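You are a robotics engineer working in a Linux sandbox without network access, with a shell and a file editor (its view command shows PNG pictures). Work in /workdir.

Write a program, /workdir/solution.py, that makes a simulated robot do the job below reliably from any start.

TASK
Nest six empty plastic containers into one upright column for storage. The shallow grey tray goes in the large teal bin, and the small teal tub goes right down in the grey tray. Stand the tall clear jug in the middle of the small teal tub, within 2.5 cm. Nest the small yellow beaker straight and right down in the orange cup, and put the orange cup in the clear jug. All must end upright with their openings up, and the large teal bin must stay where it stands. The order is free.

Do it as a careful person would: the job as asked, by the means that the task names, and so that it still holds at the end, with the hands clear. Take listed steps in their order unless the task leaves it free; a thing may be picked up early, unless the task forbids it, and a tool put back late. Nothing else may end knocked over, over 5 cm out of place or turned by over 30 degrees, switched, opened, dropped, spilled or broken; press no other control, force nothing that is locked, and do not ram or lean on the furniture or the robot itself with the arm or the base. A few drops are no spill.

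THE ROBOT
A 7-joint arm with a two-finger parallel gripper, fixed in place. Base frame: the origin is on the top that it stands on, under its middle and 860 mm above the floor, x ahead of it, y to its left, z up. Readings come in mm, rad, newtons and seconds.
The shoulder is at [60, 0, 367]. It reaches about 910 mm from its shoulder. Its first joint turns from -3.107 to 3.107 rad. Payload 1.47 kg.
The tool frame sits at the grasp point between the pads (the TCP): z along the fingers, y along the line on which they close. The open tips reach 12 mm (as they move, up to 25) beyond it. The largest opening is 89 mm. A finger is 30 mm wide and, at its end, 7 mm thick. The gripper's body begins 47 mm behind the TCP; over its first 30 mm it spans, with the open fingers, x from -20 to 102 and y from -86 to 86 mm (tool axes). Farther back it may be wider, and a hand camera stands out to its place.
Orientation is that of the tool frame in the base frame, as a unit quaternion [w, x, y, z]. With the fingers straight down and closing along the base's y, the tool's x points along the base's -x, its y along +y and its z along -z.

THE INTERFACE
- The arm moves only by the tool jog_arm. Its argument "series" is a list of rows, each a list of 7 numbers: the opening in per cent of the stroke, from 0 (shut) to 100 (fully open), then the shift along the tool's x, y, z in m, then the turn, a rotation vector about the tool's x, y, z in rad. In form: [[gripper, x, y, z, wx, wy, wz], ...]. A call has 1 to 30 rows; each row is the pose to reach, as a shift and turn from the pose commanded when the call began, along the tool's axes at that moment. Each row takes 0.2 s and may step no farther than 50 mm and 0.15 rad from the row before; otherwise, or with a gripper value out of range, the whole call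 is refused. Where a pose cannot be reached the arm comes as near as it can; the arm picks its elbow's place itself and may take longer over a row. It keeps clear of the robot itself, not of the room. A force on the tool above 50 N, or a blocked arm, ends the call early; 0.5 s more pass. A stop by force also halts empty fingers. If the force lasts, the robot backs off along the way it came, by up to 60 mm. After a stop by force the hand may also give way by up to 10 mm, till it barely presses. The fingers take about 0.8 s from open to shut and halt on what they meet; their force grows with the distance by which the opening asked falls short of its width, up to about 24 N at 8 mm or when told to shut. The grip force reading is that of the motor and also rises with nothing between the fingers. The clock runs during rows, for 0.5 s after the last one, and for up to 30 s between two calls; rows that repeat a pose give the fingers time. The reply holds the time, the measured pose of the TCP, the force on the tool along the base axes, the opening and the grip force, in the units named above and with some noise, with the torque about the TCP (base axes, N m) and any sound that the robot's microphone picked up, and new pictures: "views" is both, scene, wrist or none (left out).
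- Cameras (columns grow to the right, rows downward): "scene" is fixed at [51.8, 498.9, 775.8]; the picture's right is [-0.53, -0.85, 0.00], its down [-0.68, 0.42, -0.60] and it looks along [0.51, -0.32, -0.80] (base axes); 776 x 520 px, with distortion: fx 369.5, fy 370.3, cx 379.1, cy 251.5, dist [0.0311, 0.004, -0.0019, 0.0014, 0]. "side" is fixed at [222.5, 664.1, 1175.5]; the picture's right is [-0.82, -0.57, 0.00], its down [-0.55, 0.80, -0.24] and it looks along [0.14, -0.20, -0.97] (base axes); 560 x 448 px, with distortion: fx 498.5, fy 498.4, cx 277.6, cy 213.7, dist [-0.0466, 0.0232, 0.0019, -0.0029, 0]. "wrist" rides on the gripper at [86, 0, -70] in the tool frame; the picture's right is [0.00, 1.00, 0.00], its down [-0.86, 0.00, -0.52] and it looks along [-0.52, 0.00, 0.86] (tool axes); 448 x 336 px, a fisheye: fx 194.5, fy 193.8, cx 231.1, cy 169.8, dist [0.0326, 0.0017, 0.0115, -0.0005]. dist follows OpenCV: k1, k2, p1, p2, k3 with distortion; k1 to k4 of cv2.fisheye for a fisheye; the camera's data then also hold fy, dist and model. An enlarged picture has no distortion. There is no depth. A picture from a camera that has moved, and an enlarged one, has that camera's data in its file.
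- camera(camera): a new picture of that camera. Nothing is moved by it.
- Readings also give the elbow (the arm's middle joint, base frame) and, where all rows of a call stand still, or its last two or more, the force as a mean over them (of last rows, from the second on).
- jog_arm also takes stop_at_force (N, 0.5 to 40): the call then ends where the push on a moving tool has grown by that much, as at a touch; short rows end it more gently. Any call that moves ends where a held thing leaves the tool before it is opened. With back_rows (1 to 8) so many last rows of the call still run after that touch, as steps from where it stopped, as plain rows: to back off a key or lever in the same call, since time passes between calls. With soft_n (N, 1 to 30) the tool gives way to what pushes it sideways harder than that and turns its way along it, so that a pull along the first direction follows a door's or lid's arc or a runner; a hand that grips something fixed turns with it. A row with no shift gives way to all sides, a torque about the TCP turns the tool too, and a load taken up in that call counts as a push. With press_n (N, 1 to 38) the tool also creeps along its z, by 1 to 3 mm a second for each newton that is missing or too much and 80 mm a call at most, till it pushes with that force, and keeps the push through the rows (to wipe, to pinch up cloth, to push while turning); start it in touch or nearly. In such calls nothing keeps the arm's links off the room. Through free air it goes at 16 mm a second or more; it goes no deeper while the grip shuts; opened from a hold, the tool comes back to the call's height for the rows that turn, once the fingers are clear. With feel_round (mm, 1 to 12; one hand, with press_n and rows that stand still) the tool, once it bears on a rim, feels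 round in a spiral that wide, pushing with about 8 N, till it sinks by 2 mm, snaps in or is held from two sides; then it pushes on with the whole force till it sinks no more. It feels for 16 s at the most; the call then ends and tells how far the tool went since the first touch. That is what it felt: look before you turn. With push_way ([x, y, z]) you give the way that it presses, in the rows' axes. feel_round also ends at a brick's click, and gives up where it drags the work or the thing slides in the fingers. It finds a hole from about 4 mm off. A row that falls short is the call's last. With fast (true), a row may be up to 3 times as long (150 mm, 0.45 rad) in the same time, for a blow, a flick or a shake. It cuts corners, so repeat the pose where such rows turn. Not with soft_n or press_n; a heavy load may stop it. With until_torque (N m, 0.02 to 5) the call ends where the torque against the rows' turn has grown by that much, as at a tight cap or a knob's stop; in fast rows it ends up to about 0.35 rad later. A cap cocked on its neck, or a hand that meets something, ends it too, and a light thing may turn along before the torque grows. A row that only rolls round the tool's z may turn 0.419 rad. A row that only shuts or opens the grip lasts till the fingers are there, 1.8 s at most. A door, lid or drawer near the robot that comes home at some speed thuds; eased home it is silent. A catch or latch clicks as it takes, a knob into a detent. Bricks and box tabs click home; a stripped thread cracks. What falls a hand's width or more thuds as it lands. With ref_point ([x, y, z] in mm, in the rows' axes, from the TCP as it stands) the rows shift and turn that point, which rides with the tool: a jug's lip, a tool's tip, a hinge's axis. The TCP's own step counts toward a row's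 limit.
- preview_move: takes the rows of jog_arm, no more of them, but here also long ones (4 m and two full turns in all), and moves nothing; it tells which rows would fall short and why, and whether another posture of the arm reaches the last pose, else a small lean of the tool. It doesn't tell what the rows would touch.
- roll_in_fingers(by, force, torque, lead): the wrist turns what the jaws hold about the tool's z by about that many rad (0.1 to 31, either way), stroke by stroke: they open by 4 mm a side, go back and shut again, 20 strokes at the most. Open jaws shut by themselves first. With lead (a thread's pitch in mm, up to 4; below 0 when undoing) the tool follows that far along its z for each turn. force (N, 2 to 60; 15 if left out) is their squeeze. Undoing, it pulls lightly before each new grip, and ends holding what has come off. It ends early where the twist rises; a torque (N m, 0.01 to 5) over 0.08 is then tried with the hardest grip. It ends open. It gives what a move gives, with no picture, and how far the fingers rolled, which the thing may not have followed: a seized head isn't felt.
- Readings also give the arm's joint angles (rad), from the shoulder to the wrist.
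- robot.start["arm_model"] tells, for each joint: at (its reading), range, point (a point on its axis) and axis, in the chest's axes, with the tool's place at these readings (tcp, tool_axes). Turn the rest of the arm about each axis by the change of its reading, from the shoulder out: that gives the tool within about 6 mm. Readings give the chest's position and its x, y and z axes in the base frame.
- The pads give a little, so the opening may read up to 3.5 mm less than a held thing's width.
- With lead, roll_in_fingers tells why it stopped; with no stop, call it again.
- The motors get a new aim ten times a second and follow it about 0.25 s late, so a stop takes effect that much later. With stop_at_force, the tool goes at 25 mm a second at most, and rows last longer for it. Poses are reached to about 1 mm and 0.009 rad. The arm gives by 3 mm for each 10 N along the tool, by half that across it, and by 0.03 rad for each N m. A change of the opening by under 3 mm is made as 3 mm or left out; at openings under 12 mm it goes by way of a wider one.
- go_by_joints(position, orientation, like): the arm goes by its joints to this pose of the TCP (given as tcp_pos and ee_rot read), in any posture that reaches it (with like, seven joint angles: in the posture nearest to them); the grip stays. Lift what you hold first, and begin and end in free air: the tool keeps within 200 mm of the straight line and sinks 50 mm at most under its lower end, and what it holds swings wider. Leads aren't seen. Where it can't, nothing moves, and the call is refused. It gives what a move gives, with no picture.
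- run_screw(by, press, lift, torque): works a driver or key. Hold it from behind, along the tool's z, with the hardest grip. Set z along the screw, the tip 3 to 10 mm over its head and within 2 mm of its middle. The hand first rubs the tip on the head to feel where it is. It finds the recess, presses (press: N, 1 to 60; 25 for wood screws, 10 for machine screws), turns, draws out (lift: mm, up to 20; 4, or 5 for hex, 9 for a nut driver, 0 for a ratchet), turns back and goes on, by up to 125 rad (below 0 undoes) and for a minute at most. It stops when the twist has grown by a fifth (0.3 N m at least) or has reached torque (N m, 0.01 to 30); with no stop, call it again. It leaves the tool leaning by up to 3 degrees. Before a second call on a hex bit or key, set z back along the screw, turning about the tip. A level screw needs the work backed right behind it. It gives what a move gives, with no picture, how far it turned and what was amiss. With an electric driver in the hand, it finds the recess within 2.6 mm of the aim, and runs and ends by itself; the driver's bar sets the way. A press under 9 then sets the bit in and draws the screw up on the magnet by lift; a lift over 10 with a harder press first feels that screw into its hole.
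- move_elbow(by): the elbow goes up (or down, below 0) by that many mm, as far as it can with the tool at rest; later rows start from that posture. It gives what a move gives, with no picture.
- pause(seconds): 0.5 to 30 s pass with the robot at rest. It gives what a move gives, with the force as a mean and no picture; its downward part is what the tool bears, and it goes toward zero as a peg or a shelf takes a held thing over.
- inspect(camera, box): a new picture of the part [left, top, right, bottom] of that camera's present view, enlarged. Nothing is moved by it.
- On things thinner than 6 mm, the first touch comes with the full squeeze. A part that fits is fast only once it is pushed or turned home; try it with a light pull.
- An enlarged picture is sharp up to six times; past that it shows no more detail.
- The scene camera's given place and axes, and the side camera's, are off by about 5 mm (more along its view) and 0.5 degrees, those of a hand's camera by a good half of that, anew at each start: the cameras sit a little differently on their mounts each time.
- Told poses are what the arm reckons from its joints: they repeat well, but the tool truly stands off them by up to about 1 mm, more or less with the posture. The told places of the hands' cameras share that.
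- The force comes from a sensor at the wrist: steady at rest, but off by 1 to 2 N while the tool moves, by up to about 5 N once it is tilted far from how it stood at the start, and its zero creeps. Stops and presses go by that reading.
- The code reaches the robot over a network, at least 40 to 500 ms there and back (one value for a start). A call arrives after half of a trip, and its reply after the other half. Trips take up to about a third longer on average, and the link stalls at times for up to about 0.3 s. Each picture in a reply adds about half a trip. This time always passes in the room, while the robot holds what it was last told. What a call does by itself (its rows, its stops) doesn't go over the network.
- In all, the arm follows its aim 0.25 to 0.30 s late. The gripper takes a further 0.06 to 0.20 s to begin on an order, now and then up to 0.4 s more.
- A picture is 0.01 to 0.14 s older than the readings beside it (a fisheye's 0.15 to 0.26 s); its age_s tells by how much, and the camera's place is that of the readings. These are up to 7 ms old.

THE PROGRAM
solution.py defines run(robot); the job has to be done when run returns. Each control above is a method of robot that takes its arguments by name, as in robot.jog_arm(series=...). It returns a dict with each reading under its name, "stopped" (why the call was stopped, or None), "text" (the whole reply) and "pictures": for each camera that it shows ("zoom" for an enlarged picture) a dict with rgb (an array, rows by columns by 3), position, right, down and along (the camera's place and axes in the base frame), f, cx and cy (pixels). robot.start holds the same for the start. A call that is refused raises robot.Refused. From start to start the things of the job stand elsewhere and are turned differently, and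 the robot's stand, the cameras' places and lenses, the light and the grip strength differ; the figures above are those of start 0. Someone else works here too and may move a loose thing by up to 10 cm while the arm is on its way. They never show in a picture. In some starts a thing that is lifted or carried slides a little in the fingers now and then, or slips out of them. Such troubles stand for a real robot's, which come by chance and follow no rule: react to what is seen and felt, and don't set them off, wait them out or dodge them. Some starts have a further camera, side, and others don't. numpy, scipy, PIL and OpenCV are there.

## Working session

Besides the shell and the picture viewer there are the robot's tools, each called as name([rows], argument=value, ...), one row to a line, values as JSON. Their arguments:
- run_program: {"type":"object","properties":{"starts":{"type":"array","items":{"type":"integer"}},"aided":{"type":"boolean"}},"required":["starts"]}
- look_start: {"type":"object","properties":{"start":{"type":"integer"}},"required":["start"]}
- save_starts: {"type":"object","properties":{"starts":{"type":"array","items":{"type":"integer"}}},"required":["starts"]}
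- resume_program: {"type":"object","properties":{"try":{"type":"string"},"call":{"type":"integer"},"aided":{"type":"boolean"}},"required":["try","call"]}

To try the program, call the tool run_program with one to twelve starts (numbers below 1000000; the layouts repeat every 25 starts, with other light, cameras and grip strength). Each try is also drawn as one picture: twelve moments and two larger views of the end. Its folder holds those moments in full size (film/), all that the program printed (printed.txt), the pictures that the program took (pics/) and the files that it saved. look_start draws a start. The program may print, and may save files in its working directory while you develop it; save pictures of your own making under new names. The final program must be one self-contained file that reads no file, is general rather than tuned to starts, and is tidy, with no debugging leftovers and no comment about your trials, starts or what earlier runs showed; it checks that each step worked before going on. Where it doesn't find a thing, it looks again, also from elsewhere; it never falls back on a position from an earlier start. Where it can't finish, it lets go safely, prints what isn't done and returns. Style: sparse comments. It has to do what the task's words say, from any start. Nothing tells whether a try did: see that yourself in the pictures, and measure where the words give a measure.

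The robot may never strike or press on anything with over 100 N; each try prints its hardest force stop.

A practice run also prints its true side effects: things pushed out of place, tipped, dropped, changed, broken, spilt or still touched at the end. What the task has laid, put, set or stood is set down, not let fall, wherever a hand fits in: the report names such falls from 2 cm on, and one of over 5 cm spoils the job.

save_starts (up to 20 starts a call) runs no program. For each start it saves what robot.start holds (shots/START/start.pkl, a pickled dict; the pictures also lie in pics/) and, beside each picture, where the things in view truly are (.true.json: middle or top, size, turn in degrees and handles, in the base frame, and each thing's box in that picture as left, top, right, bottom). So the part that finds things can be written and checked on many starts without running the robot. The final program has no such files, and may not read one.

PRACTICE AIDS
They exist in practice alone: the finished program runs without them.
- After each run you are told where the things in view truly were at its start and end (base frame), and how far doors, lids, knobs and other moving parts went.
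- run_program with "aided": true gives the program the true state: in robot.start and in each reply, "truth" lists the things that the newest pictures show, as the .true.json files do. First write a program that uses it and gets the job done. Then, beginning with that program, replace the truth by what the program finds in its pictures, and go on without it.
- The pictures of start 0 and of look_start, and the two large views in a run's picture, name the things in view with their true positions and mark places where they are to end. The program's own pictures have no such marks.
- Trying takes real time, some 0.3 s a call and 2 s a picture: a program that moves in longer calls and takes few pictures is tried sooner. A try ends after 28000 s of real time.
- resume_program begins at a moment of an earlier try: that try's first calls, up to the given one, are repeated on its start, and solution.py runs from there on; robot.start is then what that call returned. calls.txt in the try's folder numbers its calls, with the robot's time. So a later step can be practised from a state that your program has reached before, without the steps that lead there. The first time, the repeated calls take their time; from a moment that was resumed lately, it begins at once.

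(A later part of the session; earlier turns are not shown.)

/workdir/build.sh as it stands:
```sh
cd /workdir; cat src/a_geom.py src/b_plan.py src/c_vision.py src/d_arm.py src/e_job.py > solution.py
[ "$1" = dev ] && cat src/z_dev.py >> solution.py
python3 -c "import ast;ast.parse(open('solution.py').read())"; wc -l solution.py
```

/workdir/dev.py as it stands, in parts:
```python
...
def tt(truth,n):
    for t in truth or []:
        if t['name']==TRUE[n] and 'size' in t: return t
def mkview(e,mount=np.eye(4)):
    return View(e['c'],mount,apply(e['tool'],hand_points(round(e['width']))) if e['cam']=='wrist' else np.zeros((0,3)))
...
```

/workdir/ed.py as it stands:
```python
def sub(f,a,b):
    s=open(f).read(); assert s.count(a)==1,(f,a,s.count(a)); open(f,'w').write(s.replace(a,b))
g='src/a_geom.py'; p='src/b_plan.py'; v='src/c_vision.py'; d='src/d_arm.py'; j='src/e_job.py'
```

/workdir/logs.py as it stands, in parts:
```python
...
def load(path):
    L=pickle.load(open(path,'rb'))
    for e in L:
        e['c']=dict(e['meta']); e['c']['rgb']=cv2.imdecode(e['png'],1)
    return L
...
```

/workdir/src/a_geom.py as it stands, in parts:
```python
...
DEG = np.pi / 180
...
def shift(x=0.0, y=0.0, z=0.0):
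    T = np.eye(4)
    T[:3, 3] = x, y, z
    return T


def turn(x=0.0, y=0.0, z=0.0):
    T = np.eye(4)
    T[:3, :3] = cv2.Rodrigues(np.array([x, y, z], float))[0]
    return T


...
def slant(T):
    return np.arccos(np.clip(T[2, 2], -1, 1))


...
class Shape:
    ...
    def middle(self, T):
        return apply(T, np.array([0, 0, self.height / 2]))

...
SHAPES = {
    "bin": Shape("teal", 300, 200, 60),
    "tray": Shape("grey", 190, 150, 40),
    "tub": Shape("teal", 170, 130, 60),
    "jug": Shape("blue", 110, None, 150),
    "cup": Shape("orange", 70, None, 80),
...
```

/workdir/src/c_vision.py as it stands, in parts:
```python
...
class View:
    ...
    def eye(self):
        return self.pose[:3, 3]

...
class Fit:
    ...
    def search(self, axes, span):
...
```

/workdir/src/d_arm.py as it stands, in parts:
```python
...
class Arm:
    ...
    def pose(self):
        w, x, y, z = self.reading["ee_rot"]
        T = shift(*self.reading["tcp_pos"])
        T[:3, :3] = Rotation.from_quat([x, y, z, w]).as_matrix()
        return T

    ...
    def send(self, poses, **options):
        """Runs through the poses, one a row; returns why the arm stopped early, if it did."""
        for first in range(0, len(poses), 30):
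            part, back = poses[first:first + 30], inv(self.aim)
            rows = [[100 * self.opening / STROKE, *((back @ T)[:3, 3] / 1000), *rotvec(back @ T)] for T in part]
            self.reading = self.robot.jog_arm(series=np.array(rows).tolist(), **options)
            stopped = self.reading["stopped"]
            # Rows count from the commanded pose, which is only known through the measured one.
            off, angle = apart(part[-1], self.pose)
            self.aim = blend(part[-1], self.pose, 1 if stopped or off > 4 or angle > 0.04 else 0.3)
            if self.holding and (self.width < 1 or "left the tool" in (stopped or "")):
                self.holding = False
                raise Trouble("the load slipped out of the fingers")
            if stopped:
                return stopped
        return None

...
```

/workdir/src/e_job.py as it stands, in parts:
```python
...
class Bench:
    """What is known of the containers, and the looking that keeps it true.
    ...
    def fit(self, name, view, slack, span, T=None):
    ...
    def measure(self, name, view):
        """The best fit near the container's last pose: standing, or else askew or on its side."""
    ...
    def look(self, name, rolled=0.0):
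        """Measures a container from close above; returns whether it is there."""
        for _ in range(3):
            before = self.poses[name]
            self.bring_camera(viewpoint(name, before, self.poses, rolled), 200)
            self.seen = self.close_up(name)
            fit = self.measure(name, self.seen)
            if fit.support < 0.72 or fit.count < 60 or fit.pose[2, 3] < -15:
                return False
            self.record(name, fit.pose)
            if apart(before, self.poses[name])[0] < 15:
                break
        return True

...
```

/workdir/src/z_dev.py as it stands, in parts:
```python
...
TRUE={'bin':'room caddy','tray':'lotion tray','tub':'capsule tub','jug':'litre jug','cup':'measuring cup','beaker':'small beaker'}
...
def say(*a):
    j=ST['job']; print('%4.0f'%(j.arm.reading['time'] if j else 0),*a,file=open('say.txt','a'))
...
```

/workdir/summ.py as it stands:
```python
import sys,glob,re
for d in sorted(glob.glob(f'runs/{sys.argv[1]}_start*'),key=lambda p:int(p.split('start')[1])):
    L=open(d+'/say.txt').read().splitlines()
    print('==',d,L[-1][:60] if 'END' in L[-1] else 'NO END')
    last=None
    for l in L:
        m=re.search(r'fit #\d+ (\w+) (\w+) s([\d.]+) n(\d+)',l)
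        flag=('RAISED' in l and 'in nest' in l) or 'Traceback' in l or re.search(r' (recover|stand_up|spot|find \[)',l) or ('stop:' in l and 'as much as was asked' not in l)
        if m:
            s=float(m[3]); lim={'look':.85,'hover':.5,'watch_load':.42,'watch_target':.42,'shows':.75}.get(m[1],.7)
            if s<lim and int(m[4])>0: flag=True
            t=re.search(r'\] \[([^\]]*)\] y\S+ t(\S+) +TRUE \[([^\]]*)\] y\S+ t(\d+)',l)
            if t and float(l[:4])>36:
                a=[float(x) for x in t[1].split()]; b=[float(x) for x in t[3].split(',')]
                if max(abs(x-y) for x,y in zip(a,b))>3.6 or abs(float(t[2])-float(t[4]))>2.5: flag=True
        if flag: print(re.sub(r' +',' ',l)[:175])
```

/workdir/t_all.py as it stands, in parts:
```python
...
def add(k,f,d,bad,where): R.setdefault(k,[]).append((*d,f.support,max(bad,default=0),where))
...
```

```bash
cd /workdir && cat t_v.py | head -30; python3 t_v.py 022_start80 28:bin 12:cup 44:tray 56:jug; python3 - <<'E'
import glob,re,numpy as np
R={}
for f in sorted(glob.glob('runs/0[12]*_start*/say.txt')):
    best={}
    for l in open(f):
        m=re.match(r'\s*\d+\s+fit #(\d+) (look|hover) (\w+) s([\d.]+) n(\d+) \[.*?\] \[(.*?)\] .*TRUE \[(.*?)\]',l)
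        if not m: continue
        e=np.linalg.norm(np.array(m[6].split(),float)-np.array(m[7].split(','),float))
        k=(m[1],m[2],m[3]); s=float(m[4])
        if k not in best or s>best[k][0]: best[k]=(s,e,int(m[5]))
    for (i,kind,n),(s,e,c) in best.items(): R.setdefault((kind,n),[]).append((s,e,f.split('/')[1],i,c))
for k,r in sorted(R.items()):
    good=sorted(x for x in r if x[1]<12); bad=sorted((x for x in r if x[1]>=12),reverse=True)
    print(k,len(good),'lowest right',[(x[0],x[2][4:]) for x in good[:5]],'| highest wrong',[(x[0],round(x[1]),x[2],x[3]) for x in bad[:3]])
E
```

```text
import sys
from dev import *
# usage: t_v.py run idx:name ...   draws outlines (load or pose) on logged pictures
L=load(f'runs/{sys.argv[1]}/log.pkl'); ims=[]
for a in sys.argv[2:]:
    if '/' in a: r,a=a.split('/'); L=load(f'runs/{r}/log.pkl')
    i,n=a.split(':'); e=L[int(i)]; v=mkview(e,e['mount'] if e['cam']=='wrist' else np.eye(4))
    sc=640/v.rgb.shape[1]
    if n=='-': im=cv2.resize(np.ascontiguousarray(v.lens['rgb'][...,::-1]),None,fx=sc,fy=sc,interpolation=cv2.INTER_CUBIC)
    else:
        T=e['tool']@e['load'][n] if n in e['load'] else e['poses'][n]
        im=draw(v,n,T,{k:P for k,P in e['poses'].items() if k!=n},sc=sc)
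    cv2.putText(im,a+' '+e['tag'],(3,14),0,0.5,(0,255,0),1); ims.append(im)
cv2.imwrite('v/a.png',mont(ims,2))
('hover', 'beaker') 81 lowest right [(0.0, 'start57'), (0.0, 'start57'), (0.0, 'start57'), (0.0, 'start57'), (0.0, 'start57')] | highest wrong [(0.05, 86, '019_start57', '39'), (0.05, 80, '019_start70', '15'), (0.05, 58, '011_start39', '15')]
('hover', 'bin') 6 lowest right [(0.2, 'start72'), (0.2, 'start29'), (0.21, 'start28'), (0.26, 'start6'), (0.32, 'start33')] | highest wrong [(0.26, 13, '015_start44', '34')]
('hover', 'cup') 54 lowest right [(0.0, 'start61'), (0.54, 'start6'), (0.67, 'start72'), (0.68, 'start32'), (0.69, 'start15')] | highest wrong []
('hover', 'jug') 57 lowest right [(0.39, 'start67'), (0.39, 'start38'), (0.78, 'start44'), (0.79, 'start76'), (0.8, 'start61')] | highest wrong []
('hover', 'tray') 57 lowest right [(0.5, 'start66'), (0.53, 'start43'), (0.54, 'start29'), (0.55, 'start29'), (0.55, 'start80')] | highest wrong [(0.12, 135, '017_start14', '80'), (0.11, 59, '019_start73', '27'), (0.07, 85, '019_start66', '27')]
('hover', 'tub') 55 lowest right [(0.26, 'start33'), (0.4, 'start12'), (0.6, 'start15'), (0.62, 'start80'), (0.63, 'start25')] | highest wrong [(0.33, 12, '011_start25', '21'), (0.06, 47, '010_start0', '34'), (0.04, 67, '015_start45', '34')]
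('look', 'beaker') 275 lowest right [(0.61, 'start14'), (0.63, 'start14'), (0.66, 'start14'), (0.75, 'start57'), (0.76, 'start57')] | highest wrong [(0.26, 19, '018_start14', '11'), (0.2, 15, '010_start14', '27'), (0.18, 14, '010_start14', '34')]
('look', 'bin') 261 lowest right [(0.72, 'start80'), (0.74, 'start80'), (0.77, 'start80'), (0.79, 'start80'), (0.87, 'start25')] | highest wrong [(0.96, 13, '011_start25', '4')]
('look', 'cup') 531 lowest right [(0.77, 'start80'), (0.79, 'start80'), (0.8, 'start80'), (0.8, 'start80'), (0.81, 'start80')] | highest wrong [(0.98, 12, '011_start25', '12'), (0.98, 12, '011_start25', '8'), (0.98, 12, '011_start25', '10')]
('look', 'jug') 387 lowest right [(0.97, 'start80'), (0.97, 'start74'), (0.98, 'start14'), (0.98, 'start14'), (0.98, 'start14')] | highest wrong [(0.98, 12, '011_start25', '7')]
('look', 'tray') 364 lowest right [(0.81, 'start74'), (0.81, 'start80'), (0.81, 'start38'), (0.82, 'start80'), (0.82, 'start74')] | highest wrong [(0.98, 13, '011_start25', '5'), (0.54, 22, '011_start25', '26'), (0.27, 17, '019_start56', '30')]
('look', 'tub') 354 lowest right [(0.79, 'start70'), (0.87, 'start67'), (0.87, 'start61'), (0.89, 'start34'), (0.89, 'start10')] | highest wrong [(0.98, 13, '011_start25', '6'), (0.03, 63, '015_start45', '36'), (0.02, 53, '010_start0', '36')]
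```

View /workdir/v/a.png

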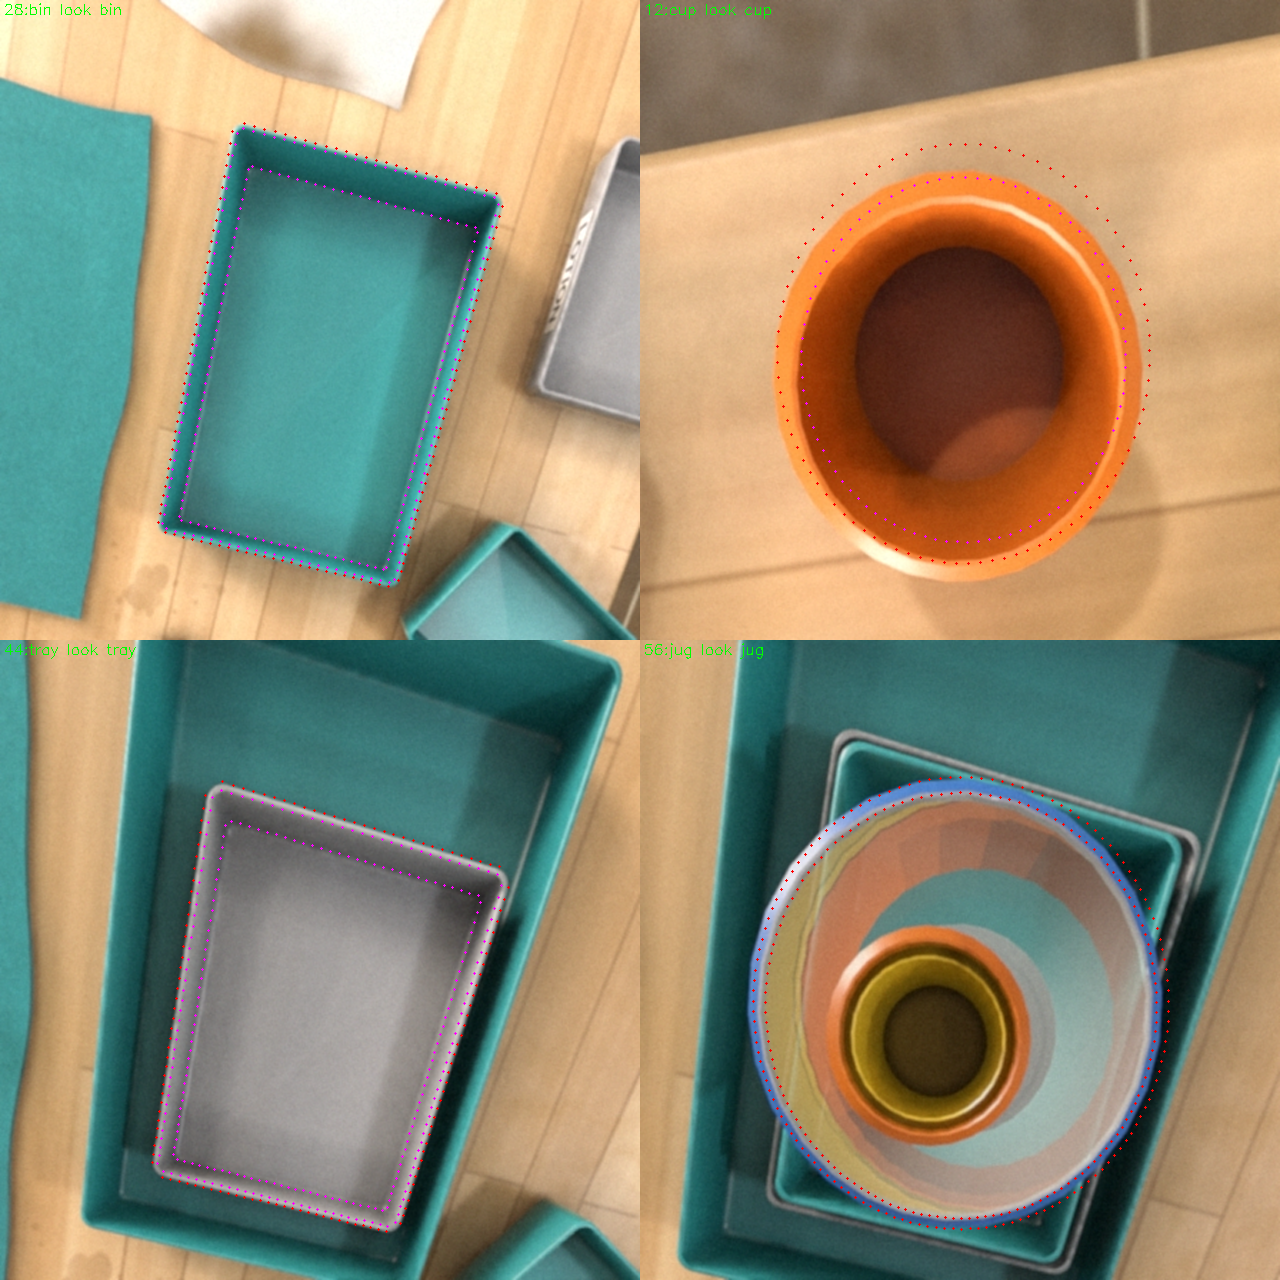

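```bash
cd /workdir && cat t_all.py; cat > t_false.py <<'E'
from dev import *
exec(compile(open('src/d_arm.py').read()+open('src/e_job.py').read(),'job','exec'))
class A: pose=np.eye(4)
rng=np.random.default_rng(int(sys.argv[1])); R={}
t0=time.time()
for p in sorted(glob.glob('runs/0[12][1259]_*/log.pkl'))[int(sys.argv[1])::2]:
    L=load(p); seen=set()
    for i,e in enumerate(L):
        if e['cam']!='wrist' or e['c'].get('model')=='fisheye' or e['load']: continue
        shown=e['tag'].split()[-1]
        if shown in seen or shown not in e['poses']: continue
        seen.add(shown); v=mkview(e,e['mount']); P=e['poses'][shown]
        for n in {'bin':['tub','tub','bin','tray'],'tub':['tub','tray'],'tray':['tray','tub'],'jug':['cup','jug'],'cup':['beaker','cup'],'beaker':['cup','beaker']}[shown]:
            b=Bench.__new__(Bench); b.arm=A; b.load={}
            off=SHAPES[shown].half-SHAPES[n].half
            if n==shown: a=rng.uniform(0,7); T=P@shift(*(rng.uniform(25,50)*np.array([np.cos(a),np.sin(a)])))@turn(z=rng.choice([0,0,np.pi/2]))
            else: T=P@shift(*(off*rng.choice([-1,1],2)))
            b.poses={n:T}; f=b.measure(n,v); t=tt(e['truth'],n)
            if t is None or np.linalg.norm(SHAPES[n].middle(f.pose)-t['centre'])>15:
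                if f.count>=60 and f.pose[2,3]>-15: R.setdefault((shown,n),[]).append((round(f.support,2),p.split('/')[1],i,round(f.pose[2,3]),round(slant(f.pose)/DEG)))
for k,r in sorted(R.items()): print(k,len(r),[(float(x[0]),)+x[1:] for x in sorted(r)[::-1][:3]])
E
time (python3 t_false.py 0 > /tmp/f0 & python3 t_false.py 1 > /tmp/f1; wait); cat /tmp/f0 /tmp/f1
```

```text
from dev import *
STANDING = (99, 99, 15, 0.05, 0.05, 99); NUDGED = (99, 99, 0.3, 0.05, 0.05, 99); PINCHED = (50, 1.5, 50, 2, 50, 2)
def fit(name,v,T,others,slack,span):
    if SHAPES[name].round: slack=(*slack[:5],.05)
    return Fit(name,T,v,others,T@shift(z=SHAPES[name].height),slack,span)
rng=np.random.default_rng(0); R={}; INTO=dict(STEPS); MOVES=((45,2),(-45,2),(2,45),(2,-45),(25,1),(1,-25))
def add(k,f,d,bad,where): R.setdefault(k,[]).append((*d,f.support,max(bad,default=0),where))
for p in sorted(sum((glob.glob(f'runs/{r}_*/log.pkl') for r in sys.argv[1:]),[])):
    L=load(p)
    for i,e in enumerate(L):
        w=e['tag'].split(); where=p[5:16]+'/%d'%i
        if e['cam']!='wrist' or w[0] not in('look','hover','line_up') or not e['mount'][:3,3].any(): continue
        name=INTO[w[1]] if w[0]=='line_up' else w[1]; T=tp(e['truth'],name)
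        if T is None or tt(e['truth'],name)['tilt']>3 or np.linalg.norm((T-e['poses'][name])[:2,3])>8: continue
        v=mkview(e,e['mount']); others={n:P for n,P in e['poses'].items() if n!=name}
        others.update({n:e['tool']@P for n,P in e['load'].items()})
        sl,sp={'look':(STANDING,20),'hover':((99,99,2,.05,.05,99),12),'line_up':(NUDGED,8)}[w[0]]
        f=fit(name,v,T@shift(*rng.uniform(-3,3,2)),others,sl,sp)
        if f.count<(60 if w[0]=='line_up' else 1): continue
        bad=[fit(name,v,T@shift(*d),others,sl,sp) for d in MOVES]
        add(w[0]+' '+name,f,(f.pose-T)[:3,3]@e['tool'][:3,:3],[g.support for g in bad if apart(g.pose,T)[0]>8 and g.count>60],where)
for k,v in sorted(R.items()):
    a=np.array([x[:5] for x in v]); print('%-14s %3d rms'%(k,len(a)),np.sqrt((a[:,:3]**2).mean(0)).round(1),'max',np.abs(a[:,:3]).max(0).round(1),'support min %.2f med %.2f (bad p90 %.2f max %.2f)'%(a[:,3].min(),np.median(a[:,3]),np.percentile(a[:,4],90),a[:,4].max()),v[a[:,3].argmin()][5],v[a[:,4].argmax()][5])
('beaker', 'beaker') 16 [(0.37, '019_start56', 9, 26, 87), (0.32, '022_start78', 9, 26, 87), (0.29, '015_start44', 9, 25, 87)]
('beaker', 'cup') 23 [(0.29, '019_start61', 9, 30, 87), (0.27, '015_start44', 9, 30, 87), (0.26, '011_start29', 9, 30, 87)]
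('bin', 'bin') 16 [(0.63, '015_start31', 4, -14, 0), (0.26, '022_start70', 4, 5, 0), (0.24, '022_start61', 4, 1, 0)]
('bin', 'tray') 24 [(0.39, '022_start70', 4, 12, 1), (0.39, '022_start61', 4, 2, 0), (0.39, '019_start56', 4, 12, 1)]
('bin', 'tub') 48 [(0.58, '022_start61', 4, 4, 0), (0.58, '019_start36', 4, 5, 0), (0.57, '019_start73', 4, -2, 0)]
('cup', 'beaker') 24 [(0.04, '022_start80', 8, 0, 0), (0.04, '022_start78', 8, 0, 0), (0.04, '022_start76', 8, 0, 0)]
('cup', 'cup') 6 [(0.26, '011_start38', 8, 29, 87), (0.21, '015_start31', 8, 30, 87), (0.16, '015_start44', 8, 30, 87)]
('jug', 'cup') 24 [(0.07, '019_start70', 7, 30, 87), (0.04, '022_start70', 7, 30, 87), (0.03, '022_start80', 7, 0, 0)]
('jug', 'jug') 7 [(0.05, '011_start34', 8, -4, 0), (0.04, '022_start70', 7, -1, 0), (0.04, '011_start27', 7, -7, 0)]
('tray', 'tray') 17 [(0.54, '022_start78', 5, -11, 12), (0.4, '011_start25', 5, 3, 2), (0.39, '019_start73', 5, -3, 1)]
('tray', 'tub') 24 [(0.02, '022_start80', 5, -2, 0), (0.02, '019_start70', 5, 0, 0), (0.02, '015_start31', 5, 0, 0)]
('tub', 'tray') 22 [(0.44, '019_start66', 6, -6, 7), (0.41, '019_start36', 6, -5, 0), (0.41, '011_start25', 6, -4, 6)]
('tub', 'tub') 22 [(0.52, '022_start76', 6, -11, 15), (0.48, '015_start42', 6, 3, 0), (0.47, '019_start56', 6, 8, 0)]
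('beaker', 'beaker') 11 [(0.31, '015_start43', 9, 26, 87), (0.3, '011_start26', 9, 26, 87), (0.26, '011_start39', 9, 24, 87)]
('beaker', 'cup') 23 [(0.31, '019_start72', 9, 30, 87), (0.26, '022_start57', 9, 30, 87), (0.23, '022_start67', 9, 30, 87)]
('bin', 'bin') 19 [(0.59, '019_start45', 4, -13, 10), (0.36, '011_start26', 4, 1, 1), (0.34, '022_start75', 4, 0, 0)]
('bin', 'tray') 24 [(0.39, '022_start79', 4, 10, 1), (0.39, '015_start36', 4, 3, 0), (0.38, '011_start30', 4, 2, 0)]
('bin', 'tub') 48 [(0.58, '022_start81', 4, 2, 0), (0.57, '022_start77', 4, -3, 0), (0.57, '022_start57', 4, -9, 1)]
('cup', 'beaker') 24 [(0.04, '022_start81', 8, 0, 0), (0.04, '022_start79', 8, 0, 0), (0.04, '022_start77', 8, 0, 0)]
('cup', 'cup') 5 [(0.22, '015_start49', 8, 32, 87), (0.15, '022_start79', 8, 30, 87), (0.14, '022_start77', 8, 30, 87)]
('jug', 'cup') 24 [(0.05, '015_start45', 7, 30, 87), (0.04, '022_start67', 7, 30, 87), (0.03, '022_start81', 7, 0, 0)]
('jug', 'jug') 9 [(0.12, '019_start57', 7, 21, 0), (0.09, '015_start36', 7, 0, 0), (0.08, '022_start77', 7, -4, 0)]
('tray', 'tray') 15 [(0.58, '011_start28', 5, -10, 12), (0.47, '011_start30', 5, -3, 0), (0.44, '019_start57', 5, 3, 0)]
('tray', 'tub') 24 [(0.02, '019_start74', 5, 0, 0), (0.02, '015_start49', 5, 0, 0), (0.01, '022_start81', 5, 0, 0)]
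('tub', 'tray') 23 [(0.47, '019_start64', 7, -2, 11), (0.46, '011_start39', 6, -14, 7), (0.44, '019_start45', 6, -8, 5)]
('tub', 'tub') 19 [(0.48, '019_start67', 6, 1, 1), (0.48, '015_start47', 6, -5, 0), (0.47, '011_start30', 6, 6, 2)]
real	3m30.525s
user	6m55.892s
sys	0m1.522s
```

```bash
cd /workdir && python3 - <<'E'
from ed import *
sub(j,"""            if fit.support < 0.72 or fit.count < 60 or fit.pose[2, 3] < -15:
""","""            if fit.support < (0.55 if SHAPES[name].round else 0.65) or fit.count < 60 or fit.pose[2, 3] < -15:
""")
import glob,re,collections
picks=collections.Counter(); 
for f in sorted(glob.glob('runs/0[012]*_start*/say.txt')):
    cur=None; out=[]
    for l in open(f):
        m=re.match(r'\s*\d+ pick (\w+)',l)
        if m: cur=m[1]; picks[cur]+=1
        if 'left the tool' in l: out.append((cur,re.search(r'\[.*?\]',l)[0]))
    if out: print(f.split('/')[1],out)
print(picks)
E
cat t_slide.py; python3 t_slide.py | cut -c1-220 | tail -30
```

```text
010_start14 [('beaker', '[272.1, 39.0, 182.6]')]
017_start14 [('beaker', '[726.3, -69.1, 96.8]'), ('beaker', '[732.0, -72.7, 74.3]'), ('beaker', '[728.1, -76.1, 89.8]')]
018_start14 [('beaker', '[279.2, 22.2, 143.0]'), ('beaker', '[288.0, 29.1, 133.6]')]
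019_start61 [('tray', '[530.4, -464.5, 138.0]'), ('tray', '[490.5, -504.2, 139.8]')]
022_start79 [('tub', '[474.4, 483.4, 164.3]')]
Counter({'beaker': 70, 'tray': 59, 'jug': 57, 'cup': 55, 'tub': 55})
from dev import *
import sys
for r in sys.argv[1:]:
  for d in sorted(glob.glob(f'runs/{r}_start*'),key=lambda p:int(p.split('start')[1])):
    L=pickle.load(open(d+'/log.pkl','rb')); seq={}; 
    for e in L:
        if e['load'] and e['cam']=='wrist':
            n=next(iter(e['load'])); t=tt(e['truth'],n)
            if t: seq.setdefault(n,[]).append((apply(inv(e['tool']),np.array(t['centre'])),t['tilt'],e['time']))
    out=''
    for n,v in seq.items():
        dd=np.array([p-v[0][0] for p,_,_ in v]); k=np.linalg.norm(dd,axis=1).argmax()
        if np.linalg.norm(dd[k])>2.2: out+=' | %s %s'%(n,dd[k].round(0))
    print(d[5:],out)
```

```bash
cd /workdir && sh build.sh dev
```

```text
1376 solution.py
```

run_program(starts=[82,83,84,85,86,87,88,89,90,91,92,93], aided=true)

```text
start 82: the program ran to its end; ended at 345 s after 160 calls; force stops 0; side effects: none; picture: runs/023_start82/film.png
truly, at the start (base frame, mm): lotion tray middle [587.0, -655.0, 20.0], turned -43.0 degrees; room caddy middle [636.0, -354.0, 30.0], turned 135.0 degrees; capsule tub middle [421.0, -484.0, 30.0], turned 25.0 degrees; litre jug middle [271.0, -214.0, 75.0], turned 173.0 degrees; small beaker middle [113.0, -180.0, 35.0], turned 175.0 degrees; measuring cup middle [156.0, -303.0, 40.0], turned 111.0 degrees; table scale tare button middle [579.0, 35.0, 19.0], slid to -0.0 (shut 0.0, open 2.0); face cloth middle [365.0, -43.0, 3.0], its own corners [[508.0, -31.0, 3.0], [358.0, 98.0, 3.0], [228.0, -53.0, 3.0], [378.0, -181.0, 3.0]], 100% lying open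; open wax tin middle [502.0, -177.0, 7.0], turned 135.0 degrees; table scale middle [601.0, 134.0, 9.0], turned -45.0 degrees; snap stud middle [341.0, 159.0, 7.0], turned -42.0 degrees; snap stud middle [364.0, 182.0, 7.0], turned -41.0 degrees; snap stud middle [319.0, 180.0, 7.0], turned -43.0 degrees
truly, at the end (base frame, mm): lotion tray middle [637.0, -354.0, 24.0], turned -45.0 degrees; room caddy middle [636.0, -354.0, 30.0], turned 135.0 degrees; capsule tub middle [637.0, -356.0, 38.0], turned -45.0 degrees; litre jug middle [636.0, -360.0, 87.0], turned -171.0 degrees; small beaker middle [632.0, -366.0, 55.0], turned -129.0 degrees; measuring cup middle [632.0, -366.0, 56.0], turned 159.0 degrees; open wax tin middle [502.0, -177.0, 7.0], turned 135.0 degrees; hand towel middle [841.0, -175.0, 3.0], its own corners [[1098.0, -220.0, 3.0], [789.0, 66.0, 3.0], [593.0, -129.0, 3.0], [902.0, -416.0, 3.0]], 100% lying open; table scale tare button middle [579.0, 35.0, 19.0], slid to -0.0 (shut 0.0, open 2.0); face cloth middle [365.0, -43.0, 3.0], its own corners [[508.0, -31.0, 3.0], [358.0, 98.0, 3.0], [228.0, -53.0, 3.0], [378.0, -181.0, 3.0]], 100% lying open
truly, parts that move: table scale tare button slides from 0 (shut) to 2 (open) mm: -0 at the start, -0 to -0 on the way, -0 at the end
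Trying again: the tray is not below the fingers.

start 83: the program ran to its end; ended at 274 s after 132 calls; force stops 0; side effects: none; picture: runs/023_start83/film.png
truly, at the start (base frame, mm): lotion tray middle [649.0, 571.0, 20.0], turned 47.0 degrees; room caddy middle [431.0, 651.0, 30.0], turned -128.0 degrees; capsule tub middle [481.0, 424.0, 30.0], turned -135.0 degrees; litre jug middle [329.0, 353.0, 75.0], turned -129.0 degrees; small beaker middle [235.0, 184.0, 35.0], turned 162.0 degrees; measuring cup middle [431.0, 269.0, 40.0], turned 150.0 degrees; face cloth middle [78.0, 400.0, 3.0], its own corners [[66.0, 543.0, 3.0], [-62.0, 393.0, 3.0], [88.0, 263.0, 3.0], [216.0, 413.0, 3.0]], 100% lying open; table scale tare button middle [1.0, 614.0, 19.0], slid to -0.0 (shut 0.0, open 2.0); snap stud middle [-124.0, 377.0, 7.0], turned 48.0 degrees; snap stud middle [-147.0, 399.0, 7.0], turned 49.0 degrees; snap stud middle [-145.0, 354.0, 7.0], turned 47.0 degrees; stud tray middle [-156.0, 368.0, 8.0], turned 45.0 degrees; snap stud middle [-165.0, 379.0, 7.0], turned 45.0 degrees; open wax tin middle [212.0, 537.0, 7.0], turned -135.0 degrees; snap stud middle [-164.0, 336.0, 7.0], turned 49.0 degrees; snap stud middle [-187.0, 359.0, 7.0], turned 46.0 degrees
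truly, at the end (base frame, mm): lotion tray middle [392.0, 626.0, 24.0], turned 52.0 degrees; room caddy middle [431.0, 651.0, 30.0], turned -128.0 degrees; capsule tub middle [390.0, 626.0, 38.0], turned -128.0 degrees; litre jug middle [388.0, 627.0, 87.0], turned -93.0 degrees; small beaker middle [394.0, 624.0, 55.0], turned 177.0 degrees; measuring cup middle [394.0, 624.0, 56.0], turned -161.0 degrees; open wax tin middle [212.0, 537.0, 7.0], turned -135.0 degrees; face cloth middle [78.0, 400.0, 3.0], its own corners [[66.0, 543.0, 3.0], [-62.0, 393.0, 3.0], [88.0, 263.0, 3.0], [216.0, 413.0, 3.0]], 100% lying open
truly, parts that move: table scale tare button slides from 0 (shut) to 2 (open) mm: -0 at the start, -0 to -0 on the way, -0 at the end

start 84: the program ran to its end; ended at 257 s after 132 calls; force stops 0; side effects: none; picture: runs/023_start84/film.png
truly, at the start (base frame, mm): lotion tray middle [915.0, -47.0, 20.0], turned -54.0 degrees; room caddy middle [750.0, 200.0, 30.0], turned -180.0 degrees; capsule tub middle [650.0, -68.0, 30.0], turned -38.0 degrees; litre jug middle [470.0, 60.0, 75.0], turned -180.0 degrees; small beaker middle [274.0, -26.0, 35.0], turned 5.0 degrees; measuring cup middle [476.0, -114.0, 40.0], turned -80.0 degrees
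truly, at the end (base frame, mm): lotion tray middle [742.0, 202.0, 24.0], turned 0.0 degrees; room caddy middle [750.0, 200.0, 30.0], turned 180.0 degrees; capsule tub middle [741.0, 203.0, 38.0], turned 0.0 degrees; litre jug middle [740.0, 199.0, 87.0], turned 164.0 degrees; small beaker middle [741.0, 208.0, 55.0], turned -12.0 degrees; measuring cup middle [741.0, 208.0, 56.0], turned -82.0 degrees; open wax tin middle [530.0, 230.0, 7.0], turned -180.0 degrees; hand towel middle [769.0, 471.0, 3.0], its own corners [[982.0, 621.0, 3.0], [561.0, 604.0, 3.0], [561.0, 328.0, 3.0], [982.0, 344.0, 3.0]], 100% lying open; table scale tare button middle [435.0, 434.0, 19.0], slid to -0.0 (shut 0.0, open 2.0); face cloth middle [338.0, 228.0, 3.0], its own corners [[431.0, 337.0, 3.0], [234.0, 322.0, 3.0], [248.0, 124.0, 3.0], [445.0, 139.0, 3.0]], 100% lying open
truly, parts that move: table scale tare button slides from 0 (shut) to 2 (open) mm: -0 at the start, -0 to -0 on the way, -0 at the end

start 85: the program ran to its end; ended at 978 s after 584 calls; force stops 0; side effects: small beaker tipped; picture: runs/023_start85/film.png
truly, at the start (base frame, mm): lotion tray middle [898.0, -63.0, 20.0], turned 122.0 degrees; room caddy middle [811.0, 191.0, 30.0], turned -172.0 degrees; capsule tub middle [571.0, -55.0, 30.0], turned -58.0 degrees; litre jug middle [358.0, 43.0, 75.0], turned -127.0 degrees; small beaker middle [219.0, -74.0, 35.0], turned 92.0 degrees; measuring cup middle [395.0, -126.0, 40.0], turned 179.0 degrees; open wax tin middle [480.0, 230.0, 7.0], turned 180.0 degrees; table scale tare button middle [385.0, 434.0, 19.0], slid to -0.0 (shut 0.0, open 2.0)
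truly, at the end (base frame, mm): lotion tray middle [898.0, -63.0, 20.0], turned 122.0 degrees; room caddy middle [811.0, 191.0, 30.0], turned -172.0 degrees; capsule tub middle [571.0, -55.0, 30.0], turned -58.0 degrees; litre jug middle [358.0, 43.0, 75.0], turned -127.0 degrees; small beaker middle [155.0, -68.0, 27.0], turned 95.0 degrees; measuring cup middle [395.0, -126.0, 40.0], turned 179.0 degrees; face cloth middle [288.0, 227.0, 3.0], its own corners [[381.0, 337.0, 3.0], [184.0, 322.0, 3.0], [198.0, 124.0, 3.0], [395.0, 139.0, 3.0]], 100% lying open; duster middle [-52.0, 188.0, 1.0], its own corners [[48.0, 267.0, 1.0], [-127.0, 289.0, 1.0], [-150.0, 112.0, 1.0], [26.0, 91.0, 1.0]], 100% lying open
truly, parts that move: table scale tare button slides from 0 (shut) to 2 (open) mm: -0 at the start, -0 to -0 on the way, -0 at the end
Trying again: the beaker is not below the fingers.
Trying again: the load slipped out of the fingers.
Trying again: there is no way to grip the beaker.
Trying again: there is no way to grip the beaker.
Trying again: there is no way to grip the beaker.
Trying again: there is no way to grip the beaker.
Trying again: there is no way to grip the beaker.
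Trying again: there is no way to grip the beaker.
Trying again: there is no way to grip the beaker.
Trying again: there is no way to grip the beaker.
Trying again: there is no way to grip the beaker.
Trying again: there is no way to grip the beaker.
Trying again: there is no way to grip the beaker.
Trying again: there is no way to grip the beaker.
Trying again: there is no way to grip the beaker.
Trying again: there is no way to grip the beaker.
Trying again: there is no way to grip the beaker.
Trying again: there is no way to grip the beaker.
Trying again: there is no way to grip the beaker.
Trying again: there is no way to grip the beaker.
Trying again: there is no way to grip the beaker.
Trying again: there is no way to grip the beaker.
Trying again: there is no way to grip the beaker.
Trying again: there is no way to grip the beaker.
Trying again: there is no way to grip the beaker.
Trying again: there is no way to grip the beaker.
Trying again: there is no way to grip the beaker.
Trying again: there is no way to grip the beaker.
Trying again: there is no way to grip the beaker.
Trying again: there is no way to grip the beaker.
Stopped: too many attempts.
Not done: the beaker is not seated in the cup.
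Not done: the cup is not seated in the jug.
Not done: the tray is not seated in the bin.
Not done: the tub is not seated in the tray.
Not done: the jug is not seated in the tub.

start 86: the program ran to its end; ended at 241 s after 132 calls; force stops 0; side effects: none; picture: runs/023_start86/film.png
truly, at the start (base frame, mm): lotion tray middle [542.0, -618.0, 20.0], turned 1.0 degrees; room caddy middle [636.0, -354.0, 30.0], turned 135.0 degrees; capsule tub middle [373.0, -441.0, 30.0], turned -54.0 degrees; litre jug middle [402.0, -252.0, 75.0], turned -57.0 degrees; small beaker middle [202.0, -134.0, 35.0], turned 43.0 degrees; measuring cup middle [173.0, -320.0, 40.0], turned 3.0 degrees
truly, at the end (base frame, mm): lotion tray middle [640.0, -354.0, 24.0], turned -45.0 degrees; room caddy middle [636.0, -354.0, 30.0], turned 135.0 degrees; capsule tub middle [642.0, -354.0, 38.0], turned -45.0 degrees; litre jug middle [643.0, -356.0, 87.0], turned -56.0 degrees; small beaker middle [647.0, -345.0, 55.0], turned 40.0 degrees; measuring cup middle [647.0, -345.0, 56.0], turned 39.0 degrees; open wax tin middle [502.0, -177.0, 7.0], turned 135.0 degrees; hand towel middle [841.0, -175.0, 3.0], its own corners [[1098.0, -220.0, 3.0], [789.0, 66.0, 3.0], [593.0, -129.0, 3.0], [902.0, -416.0, 3.0]], 100% lying open; table scale tare button middle [579.0, 35.0, 19.0], slid to -0.0 (shut 0.0, open 2.0); face cloth middle [365.0, -43.0, 3.0], its own corners [[508.0, -31.0, 3.0], [358.0, 98.0, 3.0], [228.0, -53.0, 3.0], [378.0, -181.0, 3.0]], 100% lying open
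truly, parts that move: table scale tare button slides from 0 (shut) to 2 (open) mm: -0 at the start, -0 to -0 on the way, -0 at the end

start 87: the program ran to its end; ended at 324 s after 160 calls; force stops 0; side effects: none; picture: runs/023_start87/film.png
truly, at the start (base frame, mm): lotion tray middle [916.0, -76.0, 20.0], turned -171.0 degrees; room caddy middle [700.0, 200.0, 30.0], turned -180.0 degrees; capsule tub middle [600.0, -75.0, 30.0], turned 143.0 degrees; litre jug middle [465.0, 97.0, 75.0], turned 2.0 degrees; small beaker middle [273.0, 78.0, 35.0], turned 61.0 degrees; measuring cup middle [401.0, -122.0, 40.0], turned 169.0 degrees
truly, at the end (base frame, mm): lotion tray middle [702.0, 203.0, 24.0], turned -180.0 degrees; room caddy middle [700.0, 200.0, 30.0], turned -180.0 degrees; capsule tub middle [701.0, 203.0, 38.0], turned -180.0 degrees; litre jug middle [701.0, 206.0, 87.0], turned 21.0 degrees; small beaker middle [699.0, 218.0, 55.0], turned 73.0 degrees; measuring cup middle [699.0, 218.0, 56.0], turned -146.0 degrees; open wax tin middle [480.0, 230.0, 7.0], turned -180.0 degrees; hand towel middle [719.0, 471.0, 3.0], its own corners [[932.0, 621.0, 3.0], [511.0, 604.0, 3.0], [511.0, 328.0, 3.0], [932.0, 344.0, 3.0]], 100% lying open; table scale tare button middle [385.0, 434.0, 19.0], slid to -0.0 (shut 0.0, open 2.0); face cloth middle [288.0, 228.0, 3.0], its own corners [[381.0, 337.0, 3.0], [184.0, 322.0, 3.0], [198.0, 124.0, 3.0], [395.0, 139.0, 3.0]], 100% lying open
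truly, parts that move: table scale tare button slides from 0 (shut) to 2 (open) mm: -0 at the start, -0 to -0 on the way, -0 at the end
Trying again: the tub is not below the fingers.

start 88: the program ran to its end; ended at 250 s after 136 calls; force stops 0; side effects: none; picture: runs/023_start88/film.png
truly, at the start (base frame, mm): lotion tray middle [914.0, -57.0, 20.0], turned -132.0 degrees; room caddy middle [700.0, 200.0, 30.0], turned -180.0 degrees; capsule tub middle [587.0, -4.0, 30.0], turned 92.0 degrees; litre jug middle [429.0, 45.0, 75.0], turned 87.0 degrees; small beaker middle [287.0, 14.0, 35.0], turned 73.0 degrees; measuring cup middle [383.0, -111.0, 40.0], turned 173.0 degrees
truly, at the end (base frame, mm): lotion tray middle [701.0, 199.0, 24.0], turned 180.0 degrees; room caddy middle [700.0, 200.0, 30.0], turned 180.0 degrees; capsule tub middle [700.0, 199.0, 38.0], turned 0.0 degrees; litre jug middle [702.0, 196.0, 87.0], turned 102.0 degrees; small beaker middle [709.0, 186.0, 55.0], turned 140.0 degrees; measuring cup middle [709.0, 186.0, 56.0], turned -123.0 degrees; open wax tin middle [480.0, 230.0, 7.0], turned -180.0 degrees; hand towel middle [719.0, 471.0, 3.0], its own corners [[932.0, 621.0, 3.0], [511.0, 604.0, 3.0], [511.0, 328.0, 3.0], [932.0, 344.0, 3.0]], 100% lying open; face cloth middle [288.0, 228.0, 3.0], its own corners [[381.0, 337.0, 3.0], [184.0, 322.0, 3.0], [198.0, 124.0, 3.0], [395.0, 139.0, 3.0]], 100% lying open; table scale tare button middle [385.0, 434.0, 19.0], slid to -0.0 (shut 0.0, open 2.0)
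truly, parts that move: table scale tare button slides from 0 (shut) to 2 (open) mm: -0 at the start, -0 to -0 on the way, -0 at the end

start 89: the program ran to its end; ended at 292 s after 166 calls; force stops 0; side effects: none; picture: runs/023_start89/film.png
truly, at the start (base frame, mm): lotion tray middle [905.0, -61.0, 20.0], turned -48.0 degrees; room caddy middle [700.0, 200.0, 30.0], turned 180.0 degrees; capsule tub middle [572.0, -86.0, 30.0], turned -87.0 degrees; litre jug middle [420.0, 60.0, 75.0], turned 180.0 degrees; small beaker middle [271.0, 39.0, 35.0], turned -172.0 degrees; measuring cup middle [412.0, -122.0, 40.0], turned -177.0 degrees
truly, at the end (base frame, mm): lotion tray middle [700.0, 196.0, 24.0], turned 0.0 degrees; room caddy middle [700.0, 200.0, 30.0], turned 180.0 degrees; capsule tub middle [699.0, 196.0, 38.0], turned 0.0 degrees; litre jug middle [702.0, 193.0, 87.0], turned -165.0 degrees; small beaker middle [695.0, 202.0, 55.0], turned -167.0 degrees; measuring cup middle [695.0, 201.0, 56.0], turned -128.0 degrees; open wax tin middle [480.0, 230.0, 7.0], turned 180.0 degrees; hand towel middle [719.0, 470.0, 3.0], its own corners [[932.0, 620.0, 3.0], [511.0, 604.0, 3.0], [511.0, 328.0, 3.0], [932.0, 344.0, 3.0]], 100% lying open; face cloth middle [288.0, 227.0, 3.0], its own corners [[381.0, 337.0, 3.0], [184.0, 322.0, 3.0], [198.0, 124.0, 3.0], [395.0, 139.0, 3.0]], 100% lying open; table scale tare button middle [385.0, 434.0, 19.0], slid to -0.0 (shut 0.0, open 2.0)
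truly, parts that move: table scale tare button slides from 0 (shut) to 2 (open) mm: -0 at the start, -0 to -0 on the way, -0 at the end
Trying again: the beaker is not below the fingers.

start 90: the program ran to its end; ended at 258 s after 136 calls; force stops 0; side effects: none; picture: runs/023_start90/film.png
truly, at the start (base frame, mm): lotion tray middle [680.0, 556.0, 20.0], turned -134.0 degrees; room caddy middle [389.0, 672.0, 30.0], turned -135.0 degrees; capsule tub middle [523.0, 407.0, 30.0], turned -135.0 degrees; litre jug middle [290.0, 375.0, 75.0], turned -135.0 degrees; small beaker middle [231.0, 276.0, 35.0], turned -124.0 degrees; measuring cup middle [403.0, 310.0, 40.0], turned -102.0 degrees; open wax tin middle [212.0, 537.0, 7.0], turned -135.0 degrees; face cloth middle [78.0, 400.0, 3.0], its own corners [[66.0, 543.0, 3.0], [-62.0, 393.0, 3.0], [88.0, 263.0, 3.0], [217.0, 413.0, 3.0]], 100% lying open
truly, at the end (base frame, mm): lotion tray middle [378.0, 646.0, 24.0], turned -135.0 degrees; room caddy middle [389.0, 672.0, 30.0], turned -135.0 degrees; capsule tub middle [373.0, 642.0, 38.0], turned -135.0 degrees; litre jug middle [368.0, 641.0, 87.0], turned -91.0 degrees; small beaker middle [379.0, 646.0, 55.0], turned -56.0 degrees; measuring cup middle [379.0, 646.0, 56.0], turned -43.0 degrees; open wax tin middle [212.0, 537.0, 7.0], turned -135.0 degrees; face cloth middle [78.0, 400.0, 3.0], its own corners [[66.0, 543.0, 3.0], [-62.0, 393.0, 3.0], [88.0, 263.0, 3.0], [217.0, 413.0, 3.0]], 100% lying open; table scale tare button middle [1.0, 614.0, 19.0], slid to -0.0 (shut 0.0, open 2.0); hand towel middle [211.0, 876.0, 3.0], its own corners [[255.0, 1133.0, 3.0], [-30.0, 824.0, 3.0], [165.0, 628.0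, 3.0], [451.0, 938.0, 3.0]], 100% lying open
truly, parts that move: table scale tare button slides from 0 (shut) to 2 (open) mm: -0 at the start, -0 to -0 on the way, -0 at the end

start 91: the program ran to its end; ended at 308 s after 162 calls; force stops 0; side effects: none; picture: runs/023_start91/film.png
truly, at the start (base frame, mm): lotion tray middle [559.0, -648.0, 20.0], turned -133.0 degrees; room caddy middle [641.0, -388.0, 30.0], turned -37.0 degrees; capsule tub middle [371.0, -484.0, 30.0], turned -37.0 degrees; litre jug middle [339.0, -255.0, 75.0], turned 135.0 degrees; small beaker middle [93.0, -198.0, 35.0], turned -129.0 degrees; measuring cup middle [236.0, -387.0, 40.0], turned 171.0 degrees
truly, at the end (base frame, mm): lotion tray middle [633.0, -370.0, 24.0], turned -37.0 degrees; room caddy middle [641.0, -388.0, 30.0], turned -37.0 degrees; capsule tub middle [633.0, -371.0, 38.0], turned -37.0 degrees; litre jug middle [633.0, -375.0, 87.0], turned 128.0 degrees; small beaker middle [626.0, -385.0, 55.0], turned -88.0 degrees; measuring cup middle [626.0, -385.0, 56.0], turned -160.0 degrees; open wax tin middle [502.0, -177.0, 7.0], turned 135.0 degrees; hand towel middle [841.0, -175.0, 3.0], its own corners [[1098.0, -220.0, 3.0], [789.0, 66.0, 3.0], [593.0, -129.0, 3.0], [902.0, -416.0, 3.0]], 100% lying open
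truly, parts that move: table scale tare button slides from 0 (shut) to 2 (open) mm: -0 at the start, -0 to -0 on the way, -0 at the end
Trying again: the beaker is not below the fingers.

start 92: the program ran to its end; ended at 378 s after 190 calls; force stops 0; side effects: none; picture: runs/023_start92/film.png
truly, at the start (base frame, mm): lotion tray middle [641.0, 624.0, 20.0], turned 55.0 degrees; room caddy middle [389.0, 672.0, 30.0], turned -135.0 degrees; capsule tub middle [478.0, 460.0, 30.0], turned -44.0 degrees; litre jug middle [290.0, 375.0, 75.0], turned -135.0 degrees; small beaker middle [248.0, 169.0, 35.0], turned 151.0 degrees; measuring cup middle [367.0, 264.0, 40.0], turned -52.0 degrees; face cloth middle [78.0, 400.0, 3.0], its own corners [[66.0, 543.0, 3.0], [-62.0, 393.0, 3.0], [88.0, 263.0, 3.0], [217.0, 413.0, 3.0]], 100% lying open; open wax tin middle [212.0, 537.0, 7.0], turned -135.0 degrees; table scale tare button middle [1.0, 614.0, 19.0], slid to -0.0 (shut 0.0, open 2.0)
truly, at the end (base frame, mm): lotion tray middle [371.0, 639.0, 24.0], turned 45.0 degrees; room caddy middle [389.0, 672.0, 30.0], turned -135.0 degrees; capsule tub middle [370.0, 641.0, 38.0], turned 45.0 degrees; litre jug middle [367.0, 641.0, 87.0], turned -106.0 degrees; small beaker middle [377.0, 645.0, 55.0], turned -140.0 degrees; measuring cup middle [377.0, 645.0, 56.0], turned 14.0 degrees; open wax tin middle [212.0, 537.0, 7.0], turned -135.0 degrees; face cloth middle [78.0, 400.0, 3.0], its own corners [[66.0, 543.0, 3.0], [-62.0, 393.0, 3.0], [88.0, 263.0, 3.0], [217.0, 413.0, 3.0]], 100% lying open; table scale tare button middle [1.0, 614.0, 19.0], slid to -0.0 (shut 0.0, open 2.0); hand towel middle [211.0, 876.0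, 3.0], its own corners [[255.0, 1133.0, 3.0], [-30.0, 824.0, 3.0], [165.0, 628.0, 3.0], [451.0, 938.0, 3.0]], 100% lying open
truly, parts that move: table scale tare button slides from 0 (shut) to 2 (open) mm: -0 at the start, -0 to -0 on the way, -0 at the end
Trying again: the fingers did not shut on the beaker.
Trying again: the load slipped out of the fingers.

start 93: the program ran to its end; ended at 241 s after 132 calls; force stops 0; side effects: none; picture: runs/023_start93/film.png
truly, at the start (base frame, mm): lotion tray middle [901.0, -50.0, 20.0], turned -149.0 degrees; room caddy middle [700.0, 200.0, 30.0], turned 180.0 degrees; capsule tub middle [629.0, -65.0, 30.0], turned -2.0 degrees; litre jug middle [420.0, 60.0, 75.0], turned 180.0 degrees; small beaker middle [276.0, -19.0, 35.0], turned -7.0 degrees; measuring cup middle [402.0, -53.0, 40.0], turned -60.0 degrees; open wax tin middle [480.0, 230.0, 7.0], turned 180.0 degrees; face cloth middle [288.0, 227.0, 3.0], its own corners [[381.0, 337.0, 3.0], [184.0, 322.0, 3.0], [198.0, 124.0, 3.0], [395.0, 139.0, 3.0]], 100% lying open
truly, at the end (base frame, mm): lotion tray middle [702.0, 199.0, 24.0], turned 180.0 degrees; room caddy middle [700.0, 200.0, 30.0], turned 180.0 degrees; capsule tub middle [703.0, 199.0, 38.0], turned -1.0 degrees; litre jug middle [703.0, 200.0, 87.0], turned -167.0 degrees; small beaker middle [708.0, 189.0, 55.0], turned 11.0 degrees; measuring cup middle [707.0, 189.0, 56.0], turned -19.0 degrees; open wax tin middle [480.0, 230.0, 7.0], turned 180.0 degrees; hand towel middle [719.0, 470.0, 3.0], its own corners [[932.0, 620.0, 3.0], [511.0, 604.0, 3.0], [511.0, 328.0, 3.0], [932.0, 344.0, 3.0]], 100% lying open; table scale tare button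 middle [385.0, 434.0, 19.0], slid to -0.0 (shut 0.0, open 2.0); face cloth middle [288.0, 227.0, 3.0], its own corners [[381.0, 337.0, 3.0], [184.0, 322.0, 3.0], [198.0, 124.0, 3.0], [395.0, 139.0, 3.0]], 100% lying open
truly, parts that move: table scale tare button slides from 0 (shut) to 2 (open) mm: -0 at the start, -0 to -0 on the way, -0 at the end
```

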